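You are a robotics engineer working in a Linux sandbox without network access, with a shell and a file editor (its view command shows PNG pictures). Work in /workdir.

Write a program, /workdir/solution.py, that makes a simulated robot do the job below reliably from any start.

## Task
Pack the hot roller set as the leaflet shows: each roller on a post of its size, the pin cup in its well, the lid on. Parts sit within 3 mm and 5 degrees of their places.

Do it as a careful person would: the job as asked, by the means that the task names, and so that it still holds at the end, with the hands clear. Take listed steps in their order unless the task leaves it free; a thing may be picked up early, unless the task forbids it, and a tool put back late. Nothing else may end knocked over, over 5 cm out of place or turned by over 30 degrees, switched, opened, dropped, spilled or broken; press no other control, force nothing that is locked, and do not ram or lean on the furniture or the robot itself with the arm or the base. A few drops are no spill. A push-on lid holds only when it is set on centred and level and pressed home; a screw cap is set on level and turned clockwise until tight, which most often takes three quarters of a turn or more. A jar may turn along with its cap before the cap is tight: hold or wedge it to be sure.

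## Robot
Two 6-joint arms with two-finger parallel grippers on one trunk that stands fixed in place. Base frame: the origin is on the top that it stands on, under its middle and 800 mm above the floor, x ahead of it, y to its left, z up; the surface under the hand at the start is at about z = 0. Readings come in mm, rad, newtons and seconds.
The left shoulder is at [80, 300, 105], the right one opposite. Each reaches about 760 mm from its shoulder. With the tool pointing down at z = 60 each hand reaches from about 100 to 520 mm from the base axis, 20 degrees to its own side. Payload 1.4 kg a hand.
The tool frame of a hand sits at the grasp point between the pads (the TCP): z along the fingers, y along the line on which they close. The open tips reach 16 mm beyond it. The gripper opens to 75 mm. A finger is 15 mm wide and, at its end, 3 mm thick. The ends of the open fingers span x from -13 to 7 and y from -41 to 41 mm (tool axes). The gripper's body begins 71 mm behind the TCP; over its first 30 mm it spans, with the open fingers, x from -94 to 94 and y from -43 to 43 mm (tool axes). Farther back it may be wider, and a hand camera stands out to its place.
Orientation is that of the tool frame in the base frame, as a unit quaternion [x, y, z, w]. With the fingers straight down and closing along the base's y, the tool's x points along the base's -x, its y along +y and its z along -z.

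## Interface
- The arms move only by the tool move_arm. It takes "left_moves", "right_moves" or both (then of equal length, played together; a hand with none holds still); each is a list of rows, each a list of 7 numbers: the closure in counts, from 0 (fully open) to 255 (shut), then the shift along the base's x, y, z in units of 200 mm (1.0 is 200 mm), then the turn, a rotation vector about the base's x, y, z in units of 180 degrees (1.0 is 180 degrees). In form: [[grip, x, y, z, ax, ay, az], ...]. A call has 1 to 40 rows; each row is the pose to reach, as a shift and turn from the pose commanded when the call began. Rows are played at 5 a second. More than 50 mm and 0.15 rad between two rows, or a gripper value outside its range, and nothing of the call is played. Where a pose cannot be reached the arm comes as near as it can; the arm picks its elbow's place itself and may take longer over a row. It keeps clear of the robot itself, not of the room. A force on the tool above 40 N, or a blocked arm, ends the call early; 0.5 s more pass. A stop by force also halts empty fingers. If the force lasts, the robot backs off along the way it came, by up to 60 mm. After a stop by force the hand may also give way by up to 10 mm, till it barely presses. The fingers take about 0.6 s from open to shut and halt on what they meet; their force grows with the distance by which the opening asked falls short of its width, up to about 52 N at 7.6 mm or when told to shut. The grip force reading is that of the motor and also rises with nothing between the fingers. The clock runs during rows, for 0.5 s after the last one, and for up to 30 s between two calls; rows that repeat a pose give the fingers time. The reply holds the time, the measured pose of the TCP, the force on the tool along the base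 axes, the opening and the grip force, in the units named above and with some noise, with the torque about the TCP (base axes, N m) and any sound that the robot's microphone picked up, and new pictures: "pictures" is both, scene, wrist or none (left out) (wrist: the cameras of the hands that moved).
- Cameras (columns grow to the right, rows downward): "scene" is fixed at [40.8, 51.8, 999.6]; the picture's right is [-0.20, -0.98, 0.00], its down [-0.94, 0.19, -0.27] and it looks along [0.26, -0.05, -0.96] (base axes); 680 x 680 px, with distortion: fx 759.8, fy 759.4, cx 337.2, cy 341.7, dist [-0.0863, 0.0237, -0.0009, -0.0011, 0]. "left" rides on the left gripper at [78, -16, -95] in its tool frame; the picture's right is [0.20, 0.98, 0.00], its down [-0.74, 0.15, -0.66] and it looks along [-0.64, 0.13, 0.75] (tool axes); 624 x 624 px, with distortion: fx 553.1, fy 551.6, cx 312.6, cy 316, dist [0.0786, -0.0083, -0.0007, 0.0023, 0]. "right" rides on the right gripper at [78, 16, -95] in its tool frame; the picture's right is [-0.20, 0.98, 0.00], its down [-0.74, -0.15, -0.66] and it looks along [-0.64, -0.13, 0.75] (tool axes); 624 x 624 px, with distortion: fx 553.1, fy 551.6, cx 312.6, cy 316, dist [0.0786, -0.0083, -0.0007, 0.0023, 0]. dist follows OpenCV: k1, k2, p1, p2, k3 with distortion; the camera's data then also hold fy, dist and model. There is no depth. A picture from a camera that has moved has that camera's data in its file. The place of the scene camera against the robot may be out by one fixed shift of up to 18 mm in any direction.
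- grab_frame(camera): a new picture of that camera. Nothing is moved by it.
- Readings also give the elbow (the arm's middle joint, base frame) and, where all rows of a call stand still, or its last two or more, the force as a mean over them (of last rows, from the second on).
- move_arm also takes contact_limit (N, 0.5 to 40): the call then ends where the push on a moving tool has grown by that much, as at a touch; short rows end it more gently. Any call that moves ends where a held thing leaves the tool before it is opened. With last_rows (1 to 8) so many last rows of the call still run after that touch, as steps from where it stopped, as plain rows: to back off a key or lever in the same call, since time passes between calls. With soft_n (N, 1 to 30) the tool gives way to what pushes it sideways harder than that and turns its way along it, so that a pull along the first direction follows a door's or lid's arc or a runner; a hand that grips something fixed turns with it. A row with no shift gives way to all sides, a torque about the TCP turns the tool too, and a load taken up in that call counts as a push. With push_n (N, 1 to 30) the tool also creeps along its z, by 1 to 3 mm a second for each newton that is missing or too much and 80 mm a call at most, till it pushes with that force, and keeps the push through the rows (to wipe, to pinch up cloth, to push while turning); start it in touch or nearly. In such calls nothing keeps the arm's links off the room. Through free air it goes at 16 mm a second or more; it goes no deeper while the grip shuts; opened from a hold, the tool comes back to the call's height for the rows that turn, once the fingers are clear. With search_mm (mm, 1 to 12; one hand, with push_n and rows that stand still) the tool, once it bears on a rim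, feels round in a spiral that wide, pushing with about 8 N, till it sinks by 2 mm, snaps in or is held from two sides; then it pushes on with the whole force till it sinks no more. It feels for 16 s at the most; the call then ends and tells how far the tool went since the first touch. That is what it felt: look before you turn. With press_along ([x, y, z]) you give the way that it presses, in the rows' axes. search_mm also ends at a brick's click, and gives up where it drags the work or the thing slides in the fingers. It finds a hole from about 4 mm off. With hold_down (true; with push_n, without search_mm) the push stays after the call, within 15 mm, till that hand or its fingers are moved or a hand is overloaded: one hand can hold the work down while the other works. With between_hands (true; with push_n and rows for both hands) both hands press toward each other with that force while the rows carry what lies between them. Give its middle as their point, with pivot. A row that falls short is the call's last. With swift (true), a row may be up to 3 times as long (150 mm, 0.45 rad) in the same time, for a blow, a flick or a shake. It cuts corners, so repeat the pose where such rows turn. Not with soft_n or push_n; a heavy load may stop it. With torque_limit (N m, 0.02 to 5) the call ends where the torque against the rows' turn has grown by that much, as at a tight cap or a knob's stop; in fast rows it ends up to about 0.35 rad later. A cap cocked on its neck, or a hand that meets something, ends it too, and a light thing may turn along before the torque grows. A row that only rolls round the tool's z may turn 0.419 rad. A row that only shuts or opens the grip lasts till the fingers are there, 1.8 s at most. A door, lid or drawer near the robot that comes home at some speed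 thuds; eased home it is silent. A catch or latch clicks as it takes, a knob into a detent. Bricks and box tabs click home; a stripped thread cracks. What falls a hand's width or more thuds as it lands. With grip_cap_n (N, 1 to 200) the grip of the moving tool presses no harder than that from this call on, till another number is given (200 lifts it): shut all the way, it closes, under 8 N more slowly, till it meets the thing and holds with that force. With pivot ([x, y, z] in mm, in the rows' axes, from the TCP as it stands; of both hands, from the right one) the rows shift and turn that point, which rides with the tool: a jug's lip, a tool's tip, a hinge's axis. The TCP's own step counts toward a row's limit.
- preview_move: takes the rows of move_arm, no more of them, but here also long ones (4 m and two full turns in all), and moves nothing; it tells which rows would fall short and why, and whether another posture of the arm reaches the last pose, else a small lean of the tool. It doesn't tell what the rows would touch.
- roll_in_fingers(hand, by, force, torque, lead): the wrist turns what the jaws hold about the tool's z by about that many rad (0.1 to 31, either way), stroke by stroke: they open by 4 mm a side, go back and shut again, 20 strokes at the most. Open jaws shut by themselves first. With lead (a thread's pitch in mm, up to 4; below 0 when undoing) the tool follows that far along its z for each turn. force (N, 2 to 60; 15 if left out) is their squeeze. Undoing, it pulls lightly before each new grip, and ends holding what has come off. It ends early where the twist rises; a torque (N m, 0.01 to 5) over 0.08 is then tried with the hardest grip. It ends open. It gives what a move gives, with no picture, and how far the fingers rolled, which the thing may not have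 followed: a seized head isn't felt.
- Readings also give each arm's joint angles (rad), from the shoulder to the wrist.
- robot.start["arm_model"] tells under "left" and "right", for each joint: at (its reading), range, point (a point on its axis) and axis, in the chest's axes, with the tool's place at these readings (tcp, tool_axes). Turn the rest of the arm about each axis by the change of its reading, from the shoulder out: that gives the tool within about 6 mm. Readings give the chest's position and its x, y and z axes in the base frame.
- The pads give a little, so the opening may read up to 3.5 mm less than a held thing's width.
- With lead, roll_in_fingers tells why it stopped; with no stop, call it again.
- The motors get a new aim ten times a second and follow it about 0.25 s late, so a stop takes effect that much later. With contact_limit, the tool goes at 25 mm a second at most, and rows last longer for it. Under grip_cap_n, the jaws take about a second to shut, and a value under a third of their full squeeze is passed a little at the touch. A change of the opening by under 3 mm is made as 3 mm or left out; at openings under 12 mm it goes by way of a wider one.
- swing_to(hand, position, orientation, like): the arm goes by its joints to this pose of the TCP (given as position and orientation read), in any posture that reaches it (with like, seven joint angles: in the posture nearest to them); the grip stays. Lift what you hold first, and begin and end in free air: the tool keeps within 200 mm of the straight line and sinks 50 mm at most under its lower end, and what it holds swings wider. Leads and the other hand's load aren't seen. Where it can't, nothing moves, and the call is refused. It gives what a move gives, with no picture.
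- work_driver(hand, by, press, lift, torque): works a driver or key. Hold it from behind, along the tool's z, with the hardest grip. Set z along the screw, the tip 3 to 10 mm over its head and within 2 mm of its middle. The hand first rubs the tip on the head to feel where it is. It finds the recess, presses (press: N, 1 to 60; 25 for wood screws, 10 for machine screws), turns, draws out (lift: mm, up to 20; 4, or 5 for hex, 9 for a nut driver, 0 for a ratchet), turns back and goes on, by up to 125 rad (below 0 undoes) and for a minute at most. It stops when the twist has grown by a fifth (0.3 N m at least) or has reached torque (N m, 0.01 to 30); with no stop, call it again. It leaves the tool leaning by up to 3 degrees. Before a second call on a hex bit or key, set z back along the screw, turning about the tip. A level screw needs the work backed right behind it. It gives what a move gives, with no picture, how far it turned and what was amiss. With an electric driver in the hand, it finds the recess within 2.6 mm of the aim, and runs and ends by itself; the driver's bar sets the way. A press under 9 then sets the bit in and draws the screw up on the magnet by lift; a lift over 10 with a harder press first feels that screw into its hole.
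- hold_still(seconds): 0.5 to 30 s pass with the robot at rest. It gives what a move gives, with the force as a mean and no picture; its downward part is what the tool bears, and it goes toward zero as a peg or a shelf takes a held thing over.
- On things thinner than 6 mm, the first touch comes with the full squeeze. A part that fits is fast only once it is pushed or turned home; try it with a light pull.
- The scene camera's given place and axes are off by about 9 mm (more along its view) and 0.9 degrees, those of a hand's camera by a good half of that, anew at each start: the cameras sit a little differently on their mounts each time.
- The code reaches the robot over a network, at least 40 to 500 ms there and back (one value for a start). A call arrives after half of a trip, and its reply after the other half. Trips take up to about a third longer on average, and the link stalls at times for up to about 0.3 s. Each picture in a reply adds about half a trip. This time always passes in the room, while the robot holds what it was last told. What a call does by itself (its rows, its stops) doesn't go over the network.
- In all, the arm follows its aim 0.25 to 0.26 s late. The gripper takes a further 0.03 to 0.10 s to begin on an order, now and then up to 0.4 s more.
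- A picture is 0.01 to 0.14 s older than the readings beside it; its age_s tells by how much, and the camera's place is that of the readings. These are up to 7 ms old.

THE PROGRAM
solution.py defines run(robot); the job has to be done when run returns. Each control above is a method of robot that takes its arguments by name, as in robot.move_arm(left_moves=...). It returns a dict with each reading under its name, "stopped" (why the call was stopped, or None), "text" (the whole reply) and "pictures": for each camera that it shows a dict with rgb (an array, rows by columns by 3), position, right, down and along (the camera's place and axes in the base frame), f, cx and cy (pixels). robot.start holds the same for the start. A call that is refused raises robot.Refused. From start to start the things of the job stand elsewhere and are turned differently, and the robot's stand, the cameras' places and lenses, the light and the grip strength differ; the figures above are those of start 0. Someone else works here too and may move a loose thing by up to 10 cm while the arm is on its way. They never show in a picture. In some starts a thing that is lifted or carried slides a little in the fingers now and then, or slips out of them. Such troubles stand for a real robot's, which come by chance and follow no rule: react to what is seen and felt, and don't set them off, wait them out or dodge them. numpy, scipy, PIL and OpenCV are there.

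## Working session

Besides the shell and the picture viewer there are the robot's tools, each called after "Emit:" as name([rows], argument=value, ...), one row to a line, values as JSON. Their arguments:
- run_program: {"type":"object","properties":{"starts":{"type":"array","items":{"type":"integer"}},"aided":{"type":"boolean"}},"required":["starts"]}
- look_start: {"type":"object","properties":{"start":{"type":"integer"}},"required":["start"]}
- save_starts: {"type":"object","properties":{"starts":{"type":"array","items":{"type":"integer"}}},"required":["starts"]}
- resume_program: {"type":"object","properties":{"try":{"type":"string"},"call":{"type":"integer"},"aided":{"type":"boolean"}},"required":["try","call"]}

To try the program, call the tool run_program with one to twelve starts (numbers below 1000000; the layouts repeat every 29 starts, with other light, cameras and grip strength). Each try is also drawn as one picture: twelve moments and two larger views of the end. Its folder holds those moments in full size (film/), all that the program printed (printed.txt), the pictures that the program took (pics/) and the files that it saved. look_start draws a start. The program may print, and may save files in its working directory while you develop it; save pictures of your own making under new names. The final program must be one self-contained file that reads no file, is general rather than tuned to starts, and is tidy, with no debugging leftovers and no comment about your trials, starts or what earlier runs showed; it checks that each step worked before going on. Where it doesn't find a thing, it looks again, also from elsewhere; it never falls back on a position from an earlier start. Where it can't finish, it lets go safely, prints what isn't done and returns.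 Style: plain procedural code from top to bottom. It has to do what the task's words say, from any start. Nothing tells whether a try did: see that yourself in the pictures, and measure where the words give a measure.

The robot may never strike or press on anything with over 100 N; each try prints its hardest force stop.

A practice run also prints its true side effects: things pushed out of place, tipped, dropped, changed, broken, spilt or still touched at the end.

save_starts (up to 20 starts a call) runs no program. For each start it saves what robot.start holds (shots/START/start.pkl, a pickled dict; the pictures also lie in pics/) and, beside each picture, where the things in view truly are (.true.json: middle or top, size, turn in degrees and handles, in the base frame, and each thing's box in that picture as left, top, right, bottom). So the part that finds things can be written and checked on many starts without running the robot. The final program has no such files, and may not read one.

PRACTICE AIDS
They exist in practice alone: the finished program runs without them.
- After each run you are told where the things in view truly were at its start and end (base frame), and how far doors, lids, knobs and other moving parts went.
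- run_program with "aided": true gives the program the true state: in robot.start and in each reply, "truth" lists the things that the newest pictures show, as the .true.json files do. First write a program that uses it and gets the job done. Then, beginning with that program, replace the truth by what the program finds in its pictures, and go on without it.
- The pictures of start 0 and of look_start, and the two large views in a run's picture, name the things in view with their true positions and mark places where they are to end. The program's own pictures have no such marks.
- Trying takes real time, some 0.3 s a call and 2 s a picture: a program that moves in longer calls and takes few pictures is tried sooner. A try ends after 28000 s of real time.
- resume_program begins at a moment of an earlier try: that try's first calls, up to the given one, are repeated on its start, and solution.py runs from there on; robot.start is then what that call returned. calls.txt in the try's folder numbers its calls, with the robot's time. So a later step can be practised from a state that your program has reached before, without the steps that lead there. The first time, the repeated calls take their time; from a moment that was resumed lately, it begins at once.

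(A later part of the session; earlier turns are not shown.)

```bash
cd /workdir/dev; ls; wc -l p1.py p2.py p3.py; cat mk.sh; cat p1.py
```

```text
T.sh
base.py
c1.py
c2.py
cols.pkl
daz.py
drop.py
e.py
e1.py
e2.py
e3.py
ed.py
expo.py
f1.py
g.pkl
g1.py
g10.py
g11.py
g12.py
g13.py
g14.py
g2.py
g3.py
g4.py
g5.py
g6.py
g7.py
g8.py
g9.py
good_020.py
good_035.py
held.pkl
hook.py
kin.py
l1.py
l2.py
l3.py
l4.py
l5.py
l6.py
l7.py
l8.py
lidfind.pkl
lidposes.pkl
lidviews.pkl
m1.py
m10.py
m2.py
m3.py
m4.py
m5.py
m6.py
m7.py
m8.py
m9.py
mk.sh
mock.py
mont.py
old
old1_p1.py
old1_p2.py
old1_p3.py
p1.py
p2.py
p3.py
plot.py
poleD.pkl
pr.py
res.py
rp.py
scenes.pkl
self.pkl
sh.py
sv.py
t1.py
t2.py
t3.py
t4.py
t5.py
t6.py
t7.py
t_best.py
t_cup.py
t_daz.py
t_daz2.py
t_lid.py
trk.py
tu.py
u1.py
u2.py
u3.py
u4.py
u5.py
u6.py
u7.py
u8.py
views.pkl
vz.py
x1.py
x2.py
x3.py
x4.py
x5.py
y1.py
y2.py
z1.py
z2.py
z3.py
z4.py
z5.py
z6.py
z7.py
z8.py
  678 p1.py
  672 p2.py
  366 p3.py
 1716 total
#!/bin/bash
cd /workdir/dev; cat p1.py p2.py p3.py $1 hook.py > ../solution.py; python3 -c "import ast;ast.parse(open('../solution.py').read())"
"""Pack the hot roller set: each roller on a post of its size, the pin cup in its well, the lid on.

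One Kalman filter holds the errors of both arms, the places of the cameras and the poses of all
things.  Each picture corrects it through the things' edges, and each move is planned from it.
Lengths are in mm, angles in rad, poses are 4 x 4 matrices.
"""
from types import SimpleNamespace

import cv2
import numpy as np
from scipy.spatial import ConvexHull
from scipy.spatial.transform import Rotation

DEG = np.pi / 180
UP = np.array([0.0, 0, 1])
HANDS = ("left", "right")
SIZES = ("large", "medium", "small")
ROLLERS = [f"{size} roller {n}" for size in SIZES for n in (1, 2, 3)]
THINGS = ["case", "mat", *ROLLERS, "cup", "lid"]

# The part of the table that the arms can work on.
TABLE_X, TABLE_Y, TABLE_MIDDLE = (-60, 450), (-540, 540), np.array([280.0, 0, 0])

# The set.  A thing's frame lies in the middle of its foot, with z up.
MAT_HALF, MAT_HEIGHT = (149.3, 394.4), 5.0
PLATE_HALF, PLATE_TOP = (78.35, 118.4), 43.8
POST_TOP, WELL_Y, WELL_TOP, LID_SEAT = 94.0, -84.5, 55.6, 36.1
POST_X = {"large": 44.0, "medium": -4.0, "small": -46.0}
POST_Y = (85.0, 30.0, -25.0)
POST_RADIUS = {"large": 9.0, "medium": 7.0, "small": 5.0}
FLANGE_RADIUS = {"large": 18.0, "medium": 14.5, "small": 11.0}
BODY_RADIUS = {size: radius - 0.92 for size, radius in FLANGE_RADIUS.items()}
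DISC_RADIUS = {"large": 9.85, "medium": 8.0, "small": 6.0}
ROLLER_HEIGHT = 62.0
CUP_HALF, CUP_HEIGHT = (33.8, 16.8), 39.7
LID_HALF, LID_HEIGHT = (121.5, 81.2), 79.6
HANDLE_HALF, HANDLE_FOOT, HANDLE_TOP = (35.0, 8.95), 90.7, 106.0
PURPLE, PINK, TEAL, SALMON, WHITE, DULL, TINTED, DARK, LIGHT = range(9)
ROLLER_COLOUR = {"large": PURPLE, "medium": PINK, "small": TEAL}

# The arms.  Per joint: friction's dead band, scatter of a move, backlash, and bending under the arm's weight.
JOINTS = [0, 1, 3, 4, 5, 6]
UPRIGHT = np.array([0, 0, 90, 90, 90, 0]) * DEG
DEAD_BAND = np.array([0.2, 0.63, 0.5, 0.34, 0.34, 0.28]) * DEG
SCATTER = np.array([0.2, 0.25, 0.32, 0.24, 0.23, 0.18]) * DEG
BACKLASH = np.array([0.16, 0.03, 0.01, 0.03, 0.07, 0.05]) * DEG
BENDING = np.array([0, 0.0009, 0.0015, 0.003, 0, 0])
FULL_OPENING = 75.0

S = SimpleNamespace()


class Setback(Exception):
    """A step did not work out."""


# ---------------------------------------------------------------------------- poses

def unit(v):
    return v / np.maximum(np.linalg.norm(v, axis=-1, keepdims=True), 1e-9)


def pose(position=(0, 0, 0), turn=(0, 0, 0)):
    """Poses from positions and rotation vectors; either may be a batch."""
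    position, turn = np.broadcast_arrays(np.asarray(position, float), np.asarray(turn, float))
    T = np.zeros(position.shape[:-1] + (4, 4))
    T[..., :3, :3] = Rotation.from_rotvec(turn.reshape(-1, 3).copy()).as_matrix().reshape(turn.shape + (3,))
    T[..., :3, 3], T[..., 3, 3] = position, 1
    return T


def about(axis, angle):
    """Turns about the x, y or z axis."""
    return pose(turn=np.multiply.outer(angle, np.eye(3)["xyz".index(axis)]))


def from_twist(twist):
    return pose(twist[..., :3], twist[..., 3:])


def to_twist(T):
    return np.r_[T[:3, 3], Rotation.from_matrix(T[:3, :3]).as_rotvec()]


def inverse(T):
    return np.linalg.inv(T)


def carry(T, points):
    """Points moved by a pose or by each of a batch of poses."""
    return points @ np.swapaxes(T[..., :3, :3], -1, -2) + T[..., None, :3, 3]


def adjoint(T):
    R = T[:3, :3]
    return np.block([[R, np.cross(T[:3, 3], R.T).T], [np.zeros((3, 3)), R]])


def from_axes(position, axes):
    return pose(position, Rotation.from_matrix(np.array(axes, float).T).as_rotvec())


# ---------------------------------------------------------------------------- arm kinematics

def forward(arm, q):
    """Tool pose, joint axes and points on them, seen from the arm's base; q may be a batch."""
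    T, axes, points = pose(np.zeros(np.shape(q)[:-1] + (3,))), [], []
    for axis, point, angle in zip(arm.axes, arm.points, np.moveaxis(q - arm.at, -1, 0)):
        axes.append(T[..., :3, :3] @ axis)
        points.append(T[..., :3, :3] @ point + T[..., :3, 3])
        T = T @ pose(point, np.multiply.outer(angle, axis)) @ pose(-point)
    return T @ arm.tool, np.array(axes), np.array(points)


def new_arm(model, chest):
    """An arm's model, restated for the posture in which its axes lie along the base's."""
    points = np.array(model["point"], float)[JOINTS] + chest
    base = points[0] * (1, 1, 0)
    arm = SimpleNamespace(base=base, points=points - base, axes=unit(np.array(model["axis"], float)[JOINTS]),
                          at=np.array(model["at"])[JOINTS], limits=np.array(model["range"])[JOINTS],
                          tool=from_axes(model["tcp"] + chest - base, model["tool_axes"]),
                          offsets=np.zeros(6), lash=np.zeros(6), sag=np.zeros(6), q=None, aim=None,
                          width=FULL_OPENING, opening=FULL_OPENING, parked=None,
                          fingers_seen=False, calibrated=False, tried=[], attempts=0)
    arm.tool, arm.axes, arm.points = forward(arm, UPRIGHT)
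    arm.at = UPRIGHT
    return arm


def backward(arm, T):
    """Joint angles for a batch of tool poses, elbow up; NaN where out of reach."""
    shoulder, elbow, wrist = (complex(p[0], p[2]) for p in arm.points[1:4])
    centre = np.array([arm.points[5, 0], 0, arm.points[4, 2]])
    moved = T @ inverse(arm.tool)
    target = carry(moved, centre[None])[..., 0, :]
    yaw = np.arctan2(target[..., 1], target[..., 0])
    M = about("z", -yaw) @ moved
    pitch = np.arctan2(M[..., 0, 2], M[..., 2, 2])
    lean = -np.arcsin(np.clip(M[..., 1, 2], -1, 1))
    roll = np.arctan2(M[..., 1, 0], M[..., 1, 1])
    upper, fore = elbow - shoulder, wrist - elbow
    reach = (np.hypot(target[..., 0], target[..., 1]) + 1j * target[..., 2] - shoulder
             - (complex(centre[0], centre[2]) - wrist) * np.exp(-1j * pitch))
    cosine = (abs(reach) ** 2 - abs(upper) ** 2 - abs(fore) ** 2) / (2 * abs(upper) * abs(fore))
    bend = np.arccos(np.clip(cosine, -1, 1)) - np.angle(upper / fore)
    lift = np.angle((upper + fore * np.exp(-1j * bend)) / reach)
    signs = np.sign([arm.axes[0, 2], 1, 1, 1, arm.axes[4, 0], arm.axes[5, 2]])
    q = UPRIGHT + signs * np.stack([yaw, lift, bend, pitch - lift - bend, lean, roll], -1)
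    return np.where(np.abs(cosine)[..., None] < 1, q, np.nan)


def true_joints(arm, q):
    """Where the joints stand when they read q."""
    tool, _, p = forward(arm, q)
    weights = (((p[1] + p[2]) / 2, 0.012, 2), ((p[2] + p[3]) / 2, 0.009, 3), (p[4], 0.005, 4),
               (carry(tool, np.array([[-30, 0, -110]]))[0], 0.009, 6))
    radial = unit(p[3] * (1, 1, 0))
    torque = sum(weight * ((centre - p) @ radial) * (np.arange(6) < last) for centre, weight, last in weights)
    return q + arm.offsets + BENDING * torque - arm.lash


# ---------------------------------------------------------------------------- the filter

def kind_of(name):
    return name.split()[0]


def slot(name):
    first = 6 * S.slots.index(name)
    return slice(first, first + 6)


def loosen(name, shift, turn, axes=np.eye(4)):
    """Add doubt to a frame's pose, along and about axes that are given in that frame."""
    root = adjoint(axes) * np.r_[np.broadcast_to(shift, 3), np.broadcast_to(turn, 3)]
    root[5] *= kind_of(name) not in SIZES
    S.cov[slot(name), slot(name)] += root @ root.T


def set_frame(name, parent, T, shift, turn):
    """Begin a frame anew at the pose T on its parent, with this much doubt."""
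    S.frames[name] = SimpleNamespace(parent=parent, pose=T)
    S.cov[slot(name), :] = S.cov[:, slot(name)] = 0
    loosen(name, shift, turn)


def locate(name):
    """A frame's pose in the room, and how its twist depends on the filter's errors."""
    if name is None:
        return np.eye(4), np.zeros((6, len(S.cov)))
    frame = S.frames[name]
    T, slope = locate(frame.parent)
    if name in HANDS:
        arm = S.arms[name]
        tool, axes, points = forward(arm, true_joints(arm, arm.q))
        slope[:, slot(name + " joints")] += adjoint(T) @ np.hstack([np.cross(points, axes), axes]).T
        T = T @ tool
    T = T @ frame.pose
    slope[:, slot(name)] += adjoint(T)
    return T, slope


def where(name):
    return locate(name)[0]


def relation(camera, name):
    """A frame's pose as a camera should see it, and its slope in the frame's own axes."""
    (C, camera_slope), (T, slope) = locate(camera), locate(name)
    return inverse(C) @ T, adjoint(inverse(T)) @ (slope - camera_slope)


def correct(camera, name, match):
    """Take a fitted pose into the filter."""
    applied = np.zeros(len(S.cov))
    for _ in range(3):
        expected, slope = relation(camera, name)
        gain = S.cov @ slope.T @ np.linalg.inv(np.eye(6) + match.weight @ slope @ S.cov @ slope.T)
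        gap = to_twist(inverse(match.pose) @ expected) - slope @ applied
        step = gain @ (match.pull - match.weight @ gap) - applied
        applied += step
        for key, frame in S.frames.items():
            frame.pose = frame.pose @ from_twist(step[slot(key)])
        for hand, arm in S.arms.items():
            arm.offsets = arm.offsets + step[slot(hand + " joints")]
    S.cov -= gain @ match.weight @ slope @ S.cov
    S.cov = (S.cov + S.cov.T) / 2


def take_readings(reply):
    for hand, arm in S.arms.items():
        q = np.array(reply[hand + "_joint angles"])[JOINTS]
        change = np.zeros(6) if arm.q is None else q - arm.q
        arm.lash = np.clip(arm.lash + change, -BACKLASH, BACKLASH)
        arm.q, arm.width = q, reply[hand + "_gripper_width"]
        arm.aim = q + arm.sag if arm.aim is None else arm.aim
        if np.abs(change).max() > 0.0015:
            drift = DEG * np.sqrt(0.02 ** 2 + 0.08 ** 2 * np.linalg.norm(change))
            loosen(hand + " joints", drift, drift)


def picture_pose(picture):
    return from_axes(picture["position"], [picture["right"], picture["down"], picture["along"]])


def doubt_arm(hand, share):
    loosen(hand + " base", share * np.array([12, 6, 5]), share * DEG)
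    loosen(hand + " joints", share * 0.8 * DEG, share * np.array([3.2, 2.2, 2.2]) * DEG)


def begin(robot):
    """Set the filter up from the first readings."""
    start = robot.start
    S.robot, S.frames, S.rng = robot, {}, np.random.default_rng(0)
    S.focus, S.origins, S.ends_known = TABLE_MIDDLE, {}, set()
    S.dazzled = [hand for hand in HANDS if glare(start["pictures"][hand]).mean() > 0.4]
    S.slots = [hand + part for hand in HANDS for part in ("", " base", " joints", " camera")]
    S.slots += ["scene camera", *THINGS]
    S.cov = np.zeros((6 * len(S.slots),) * 2)
    chest = np.array(start["chest position"], float)
    S.arms = {hand: new_arm(start["arm_model"][hand], chest) for hand in HANDS}
    take_readings(start)
    for hand, arm in S.arms.items():
        mount = inverse(pose(arm.base) @ forward(arm, arm.q)[0]) @ picture_pose(start["pictures"][hand])
        set_frame(hand + " base", None, pose(arm.base), 0, 0)
        set_frame(hand, hand + " base", np.eye(4), 3, 0.7 * DEG)
        set_frame(hand + " camera", hand, mount, (3.5, 3.5, 7), 0.4 * DEG)
        doubt_arm(hand, 1.0)
    set_frame("scene camera", None, picture_pose(start["pictures"]["scene"]), (9, 9, 14), 0.8 * DEG)
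    for hand in HANDS:
        see_fingers(new_view(hand, start["pictures"][hand]), hand)


# ---------------------------------------------------------------------------- shapes

def line(a, b, count, stripe=0):
    """Edge samples: point, direction, and whether it is a bright stripe rather than a step."""
    a, b = np.array(a, float), np.array(b, float)
    along = (np.arange(count)[:, None] + 0.5) / count
    return np.c_[a + (b - a) * along, np.tile([*unit(b - a), stripe], (count, 1))]


def ring(x, y, z, radius, count):
    a = (np.arange(count) + 0.5) * 2 * np.pi / count
    return np.c_[x + radius * np.cos(a), y + radius * np.sin(a), z + 0 * a, -np.sin(a), np.cos(a), 0 * a, 0 * a]


def flanks(x, y, low, high, eye, count):
    """The two outlines of an upright cone between the (height, radius) pairs low and high."""
    (z0, r0), (z1, r1) = low, high
    towards = complex(eye[0] - x, eye[1] - y)
    cosine = (r0 + (r1 - r0) * (eye[2] - z0) / (z1 - z0)) / max(abs(towards), 1e-6)
    if abs(cosine) >= 1:
        return []
    angles = np.angle(towards) + np.arccos(cosine) * np.array([1, -1])
    return [line((x + r0 * c, y + r0 * s, z0), (x + r1 * c, y + r1 * s, z1), count)
            for c, s in zip(np.cos(angles), np.sin(angles))]


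def box_edges(centre, half, spacing, rounding=0.0, eye=None, faces=(1, -1, 0)):
    """Edges round the top (1), round the foot (-1) and at the corners (0); rounded ones only as outlines."""
    X, Y, Z = np.eye(3)
    pairs = [(side, up * Z) for up in faces if up for side in (X, -X, Y, -Y)]
    pairs += [(a, b) for a in (X, -X) for b in (Y, -Y) if 0 in faces]
    edges = []
    for first, second in pairs:
        middle = centre + (first + second) * (np.array(half) - rounding)
        along = np.cross(first, second) * (np.array(half) - rounding - 1)
        if rounding:
            a, b = (eye - middle) @ first - rounding, (eye - middle) @ second - rounding
            if a * b >= 0:
                continue
            middle = middle + rounding * unit(abs(b) * first + abs(a) * second)
        edges.append(line(middle - along, middle + along, int(2 * np.linalg.norm(along) / spacing) + 1))
    return edges


def rim(y, z, half, spacing):
    return box_edges((0, y, z), (*half, 0), spacing, faces=(1,))


def outline(name, eye):
    """Samples of the edges that a thing, or a hand's fingers, can show to an eye."""
    kind = kind_of(name)
    if kind in SIZES:
        flange, body = FLANGE_RADIUS[kind], BODY_RADIUS[kind]
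        edges = [ring(0, 0, z, radius, 22) for z, radius in (
            (62.1, DISC_RADIUS[kind]), (62, flange - 1.15), (61.1, flange), (58, flange), (6.35, body),
            (4.15, flange), (0.2, flange))]
< truncated lines 450-514 >
        w = S.arms[kind].width / 2
        parts = [patch([(7.7, side * (w + y), z) for side in (1, -1) for z in (8, 0, -8, -16)], (1, 0, -1), colour)
                 for y, colour in ((1.5, DARK), (10, LIGHT))]
        parts += [patch([(-5 - z, side * (w - y), 13 - 1.15 * z) for side in (1, -1) for z in (3, 9, 15, 21)],
                        (1, 0, -1), colour) for y, colour in ((-2, DARK), (3, LIGHT))]
    else:
        parts = [np.zeros((0, 7))]
    return np.vstack(parts)


def hull(points):
    """A convex solid as 18 planes (n, d): inside, n . p + d < 0 for all of them."""
    planes = np.unique(ConvexHull(np.vstack(points)[:, :3]).equations.round(5) + 0.0, axis=0)
    return np.resize(planes, (18, 4))


def block(half, low, high, y=0):
    return hull([(a * half[0], y + b * half[1], z) for a in (1, -1) for b in (1, -1) for z in (low, high)])


def column(radius, low, high, x=0, y=0):
    return hull([ring(x, y, low, radius, 16), ring(x, y, high, radius, 16)])


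def solids(kind):
    """The opaque parts of a thing."""
    if kind in SIZES:
        flange = FLANGE_RADIUS[kind]
        return [column(BODY_RADIUS[kind], 0, 61), column(flange, 58, 61), column(flange - 1.15, 58, 62),
                column(flange, 0.2, 4.1)]
    if kind == "case":
        posts = [column(POST_RADIUS[size] - cut, 40, top, x, y) for size, x in POST_X.items() for y in POST_Y
                 for cut, top in ((0, 89), (2.5, POST_TOP))]
        return [block((82.5, 122.5), 5, 33.5), block((78, 118), 0, PLATE_TOP - 0.3),
                block((37.8, 22.3), 40, WELL_TOP, WELL_Y), *posts]
    if kind == "cup":
        return [block(CUP_HALF, 0, CUP_HEIGHT)]
    if kind == "lid":
        return [block(np.subtract(LID_HALF, 0.6), 0, LID_HEIGHT), block((30, 5), LID_HEIGHT, HANDLE_TOP - 1),
                block(np.subtract(HANDLE_HALF, 0.9), HANDLE_FOOT + 0.9, HANDLE_TOP - 0.9)]
    return [block(MAT_HALF, -MAT_HEIGHT, -1.5)]


def finger_corners(width):
    """Cross-sections of both fingers from the tip to the gripper's body, in the tool frame."""
    sections = ((13.1, -5, 7.7, 2.2), (-13.6, -28, 7.7, 6.7), (-64, -72, 8.3, 27.5))
    return np.array([[[(x, side * (width / 2 + y), z) for x in (far, near) for y in (0, thick)]
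                      for z, far, near, thick in sections] for side in (1, -1)])


def placed(planes, T):
    return np.array(planes) @ inverse(T)


def rod(a, b, radius):
    axis = unit(b - a)
    tilt = unit(np.cross((0, 0, 1), axis)) * np.arccos(axis[2])
    return placed([column(radius, -radius, np.linalg.norm(b - a) + radius)], pose(a, tilt))


def arm_solids(hand):
    arm, tool = S.arms[hand], where(hand)
    fingers = [hull(finger[n:n + 2]) for finger in finger_corners(arm.width) for n in (0, 1)]
    joints = carry(where(hand + " base"), forward(arm, true_joints(arm, arm.q))[2])
    return np.concatenate([placed(fingers + [GRIPPER_BODY], tool),
                           *(rod(a, b, 38) for a, b in zip(joints[1:4], joints[2:5]))])


SOLIDS = {kind_of(name): np.array(solids(kind_of(name))) for name in THINGS}
GRIPPER_BODY = placed([block((46, 55), -190, -64)], pose((-38, 0, 0)))[0]


# ---------------------------------------------------------------------------- pictures

def ramp(value, low, high):
    return np.clip((value - low) / (high - low), 0, 1)


def colour_maps(rgb):
    """How well each pixel suits each colour; hues are judged round a slightly blue grey."""
    smooth = cv2.GaussianBlur(rgb.astype(np.float32), (0, 0), 0.7)
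    red, green, blue = np.moveaxis(np.log(smooth + 12), 2, 0)
    chroma = (red - green - 0.01) + 1j * (blue - green - 0.06)
    strength = np.abs(chroma)
    hues = [ramp(strength, 0.05, 0.15) * ramp(np.abs(np.angle(chroma * np.exp(-1j * hue * DEG))) / DEG, wide + 12, wide)
            for hue, wide in ((62, 20), (22, 13), (185, 28), (-1, 25))]
    white = ramp(smooth.min(2), 95, 165) * ramp(strength, 0.26, 0.16)
    tinted = ramp(0.83 * chroma.real + 0.55 * chroma.imag, 0.04, 0.1)
    dark = ramp(smooth.max(2), 100, 55)
    return np.dstack([*hues, white, 1 - white, tinted, dark, 1 - dark]).astype(np.float32)


def edge_directions(image):
    """Per pixel: the doubled angle of the edge through it, as a vector no longer than one."""
    gx, gy = (cv2.Sobel(image, cv2.CV_32F, n, 1 - n, scale=1 / 8) for n in (1, 0))
    xx, xy, yy = (cv2.GaussianBlur(v.sum(2), (0, 0), 1.2) for v in (gx * gx, gx * gy, gy * gy))
    return np.dstack([xx - yy, 2 * xy]) / (np.hypot(xx - yy, 2 * xy) + 0.012 ** 2)[..., None]


def glare(picture):
    """Where a picture is burnt out to plain white."""
    return cv2.erode((picture["rgb"].min(2) > 240).astype(np.uint8), np.ones((3, 3), np.uint8))[..., None]


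def new_view(camera, picture):
    image = cv2.GaussianBlur(np.sqrt(picture["rgb"].astype(np.float32) / 255 + 0.02), (0, 0), 0.8)
    return SimpleNamespace(camera=camera + " camera", image=image, size=np.array(image.shape[1::-1]),
                           dazzled=camera in S.dazzled, glare=glare(picture) * (camera in S.dazzled),
                           colours=colour_maps(picture["rgb"]), directions=edge_directions(image),
                           focal=(float(picture["f"]), float(picture.get("fy", picture["f"]))),
                           centre=(float(picture["cx"]), float(picture["cy"])),
                           distortion=[float(k) for k in picture.get("dist", [0] * 4)[:4]])


def project(view, points):
    """Pixels of points given in the camera's frame."""
    k1, k2, p1, p2 = view.distortion
    depth = np.maximum(points[..., 2], 1)
    x, y = np.clip(points[..., 0] / depth, -1, 1), np.clip(points[..., 1] / depth, -1, 1)
    r2 = x * x + y * y
    scale = 1 + (k1 + k2 * r2) * r2 + 2 * (p1 * y + p2 * x)
    return np.stack([(x * scale + p2 * r2) * view.focal[0] + view.centre[0],
                     (y * scale + p1 * r2) * view.focal[1] + view.centre[1]], -1)


def sample(maps, pixels, channel):
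    """Values of a stack of maps at pixels, zero outside the picture."""
    u, v = (pixels[..., n].round().astype(int) for n in (0, 1))
    inside = (u >= 0) & (u < maps.shape[1]) & (v >= 0) & (v < maps.shape[0])
    return maps[v * inside, u * inside, channel] * inside


def hidden(points, planes, grown):
    """Which points a camera at the origin cannot see for the solids, grown by so much."""
    slope = np.einsum("spk,nk->nsp", planes[..., :3], points, optimize=True)
    crossing = (grown - planes[..., 3]) / np.where(slope == 0, 1e-9, slope)
    enters = np.where(slope < 0, crossing, -np.inf).max(2)
    leaves = np.where(slope >= 0, crossing, np.inf).min(2)
    return ((enters < leaves) & (enters < 1) & (leaves > 0)).any(1)


def blockers(view, name):
    """The solids of the arms and of all other things, in the camera's frame.  Off the table the lid is seen through."""
    parts = [arm_solids(hand) for hand in HANDS if hand != name]
    for thing in THINGS:
        if thing in S.frames and thing != name:
            clear = thing == "lid" and S.frames[thing].parent is not None
            parts.append(placed(SOLIDS[kind_of(thing)][int(clear):], where(thing)))
    return np.concatenate(parts) @ where(view.camera)


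def in_sight(view, name, seen, others, border=-4, edges=False):
    """Those colour or edge samples of a thing at the pose `seen` that are inside the picture and not hidden.

    In glare the rollers stand in for the case.
    """
    if view.dazzled and name == "case":
        parts = [np.zeros((0, 7))]
        for roller in (thing for thing in at_rest() if thing in ROLLERS):
            T = inverse(where("case")) @ where(roller)
            samples = in_sight(view, roller, seen @ T, blockers(view, roller), border, edges)
            parts.append(np.c_[carry(T, samples[:, :3]), samples[:, 3:6] @ T[:3, :3].T, samples[:, 6]])
        return np.vstack(parts)
    samples = outline(name, inverse(seen)[:3, 3]) if edges else skin(kind_of(name))
    points = carry(seen, samples[:, :3])
    pixels = project(view, points)
    keep = (points[:, 2] > 20) & ((pixels > -border) & (pixels < view.size + border)).all(1)
    samples, points = samples[keep], points[keep]
    keep = ~hidden(points, others, 0.3)
    if name in THINGS:
        keep &= ~hidden(points, placed(SOLIDS[kind_of(name)], seen), -0.15)
    return samples[keep]


def edges_in_sight(view, name, seen, others, border=-4):
    """Visible edge samples, their pixels and normals there, and the pixels' slope by the thing's twist."""
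    edges = in_sight(view, name, seen, others, border, edges=True)
    pixels = project(view, carry(seen, edges[:, :3]))
    tangents = project(view, carry(seen, edges[:, :3] + 0.1 * edges[:, 3:6])) - pixels
    normals = unit(tangents[:, ::-1] * (1, -1))
    steps = np.repeat([0.05, 0.0005], 3)
    moved = project(view, carry(seen @ from_twist(np.diag(steps)), edges[:, :3])) - pixels
    return edges, pixels, normals, (moved * normals).sum(2).T / steps


def colour_match(view, poses, samples, maps):
    """For each pose, how well the colours suit the samples that face the camera."""
    poses, samples = poses.astype(np.float32), samples.astype(np.float32)
    points = carry(poses, samples[:, :3])
    normals = samples[:, 3:6] @ np.swapaxes(poses[:, :3, :3], 1, 2)
    facing = np.clip(-(normals * unit(points)).sum(2) - 0.15, 0, 0.5)
    return (facing * sample(maps, project(view, points), samples[:, 6].astype(int))).sum(1) / (facing.sum(1) + 1e-6)


def edge_match(view, poses, edges, directions):
    """For each pose, how well the picture's edges run along the samples."""
    poses, edges = poses.astype(np.float32), edges.astype(np.float32)
    pixels, ahead = (project(view, carry(poses, edges[:, :3] + step * edges[:, 3:6])) for step in (0, 1))
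    u, v = np.moveaxis(unit(ahead - pixels), -1, 0)
    return (sample(directions, pixels, 0) * (v * v - u * u) - sample(directions, pixels, 1) * 2 * u * v).mean(1)


def lock_on(view, name, expected, spread, others):
    """Search by ever finer random draws, where a thing may be too far off for its edges to be followed."""
    edges, _, _, slopes = edges_in_sight(view, name, expected, others, 50)
    blur = np.sqrt(((slopes @ spread) * slopes).sum(1).mean()) / 3 if len(edges) > 20 else 0
    if blur < 0.8:
        return expected
    lines_unique = 3 * blur * np.median(carry(expected, edges[:, :3])[:, 2]) / view.focal[0] < 10
    edges = S.rng.permutation(edges[(edges[:, 6] == 0) | lines_unique])[:260]
    colours = in_sight(view, name, expected, others, 50)
    values, vectors = np.linalg.eigh(spread)
    root = vectors * np.sqrt(np.maximum(values, 0))
    draws = 1.2 * S.rng.normal(size=(int(np.clip(400 * blur, 600, 5000)), 6))
    for stage, keep in enumerate((60, 40, 24, 12, 6, 1)):
        sigma = max(min(blur, 14) * 0.68 ** stage, 1.2)
        poses = expected @ from_twist(draws @ root.T)
        score = edge_match(view, poses, edges, cv2.GaussianBlur(view.directions, (0, 0), sigma))
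        score -= 0.002 * (draws ** 2).sum(1)
        if len(colours):
            score += 0.5 * colour_match(view, poses, colours, view.colours)
        best = draws[np.argsort(-score)[:keep]]
        children = np.repeat(best, 720 // keep, 0)
        draws = np.vstack([best, children + 0.4 * 0.62 ** stage * S.rng.normal(size=children.shape)])
    return expected @ from_twist(root @ best[0])


def edge_candidates(view, pixels, normals, stripes, span):
    """Offsets and merits of the four strongest edges across each sample."""
    across = np.arange(-span - 3, span + 4)[:, None] * normals[:, None]
    profile = 0
    for along in (-1.5, 0, 1.5):
        at = (pixels[:, None] + across + along * normals[:, None, ::-1] * (1, -1)).astype(np.float32)
        profile = profile + cv2.remap(view.image, at, None, cv2.INTER_LINEAR, borderMode=cv2.BORDER_REPLICATE) / 3
    step = np.linalg.norm(profile[:, 4:-2] - profile[:, 2:-4], axis=2) / 2
    grey = profile.sum(2) / 1.73
    stripe = grey[:, 3:-3] / 2 - np.maximum(grey[:, :-6], grey[:, 6:]) / 4 - (grey[:, :-6] + grey[:, 6:]) / 8
    strength = np.where(stripes[:, None] > 0, np.maximum(stripe, 0), step)
    before, here, after = strength[:, :-2], strength[:, 1:-1], strength[:, 2:]
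    peaks = np.where((here > before) & (here >= after), here, 0)
    fraction = np.clip((before - after) / 2 / np.minimum(before - 2 * here + after, -1e-9), -0.5, 0.5)
    order = np.argsort(-peaks, 1)[:, :4]
    peaks = np.take_along_axis(peaks, order, 1)
    return order - span + 1 + np.take_along_axis(fraction, order, 1), peaks ** 2 / (peaks ** 2 + 0.008 ** 2)


def fit(view, name):
    """Fit a thing's edges to a picture.  Gives None where too little of it is in sight."""
    if view.dazzled and name in ("mat", "lid"):
        return None
    expected, slope = relation(view.camera, name)
    spread = slope @ S.cov @ slope.T
    others = blockers(view, name)
    seen = lock_on(view, name, expected, spread, others)
    worth, blur = (6, 1.5) if view.dazzled else (40, 0.4)
    for span in (9, 6, 4, 3):
        edges, pixels, normals, slopes = edges_in_sight(view, name, seen, others)
        if len(edges) < 25:
            return None
        offsets, merits = edge_candidates(view, pixels, normals, edges[:, 6], span)
        swelling = ((pixels - pixels.mean(0)) * normals).sum(1) / np.linalg.norm(pixels.std(0))
        prior, twist, swell = to_twist(inverse(seen) @ expected), np.zeros(6), 0
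        for sigma in np.geomspace(span / 2.5, max(0.6, span / 6), 7):
            shares = merits * np.exp(-0.5 * ((offsets - (slopes @ twist + swell * swelling)[:, None]) / sigma) ** 2)
            shares /= shares.sum(1, keepdims=True) + 0.15
            terms = np.c_[slopes, swelling, (shares * offsets).sum(1) / (shares.sum(1) + 1e-9)]
            sums = terms.T @ (terms * shares.sum(1, keepdims=True)) * min(1, worth / (shares.sum() + 1e-9)) / sigma ** 2
            # Blur makes a thing look a little larger or smaller; that must not be taken for distance.
            blame = sums[6] / (sums[6, 6] + 1 / blur ** 2)
            sums -= np.outer(sums[6], blame)
            weight, pull = sums[:6, :6], sums[:6, 7]
            twist = prior + spread @ np.linalg.solve(np.eye(6) + weight @ spread, pull - weight @ prior)
            swell = blame[7] - blame[:6] @ twist
        seen = seen @ from_twist(twist)
    shown = sample(view.glare, pixels, 0) == 0
    if shown.sum() < 25:
        return None
    normals, shares = normals[shown], shares[shown].sum(1, keepdims=True)
    borne, asked = normals.T @ (normals * shares), normals.T @ normals
    weakest = np.linalg.eigvals(np.linalg.solve(asked + 2 * np.eye(2), borne + np.eye(2))).real.min()
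    colours = in_sight(view, name, seen, others)
    colour = colour_match(view, seen[None], colours, view.colours)[0] if len(colours) > 3 else None
    return SimpleNamespace(pose=seen, weight=weight, pull=pull - weight @ twist, count=len(shares),
                           support=shares.mean(), weakest=weakest, colour=colour)
```

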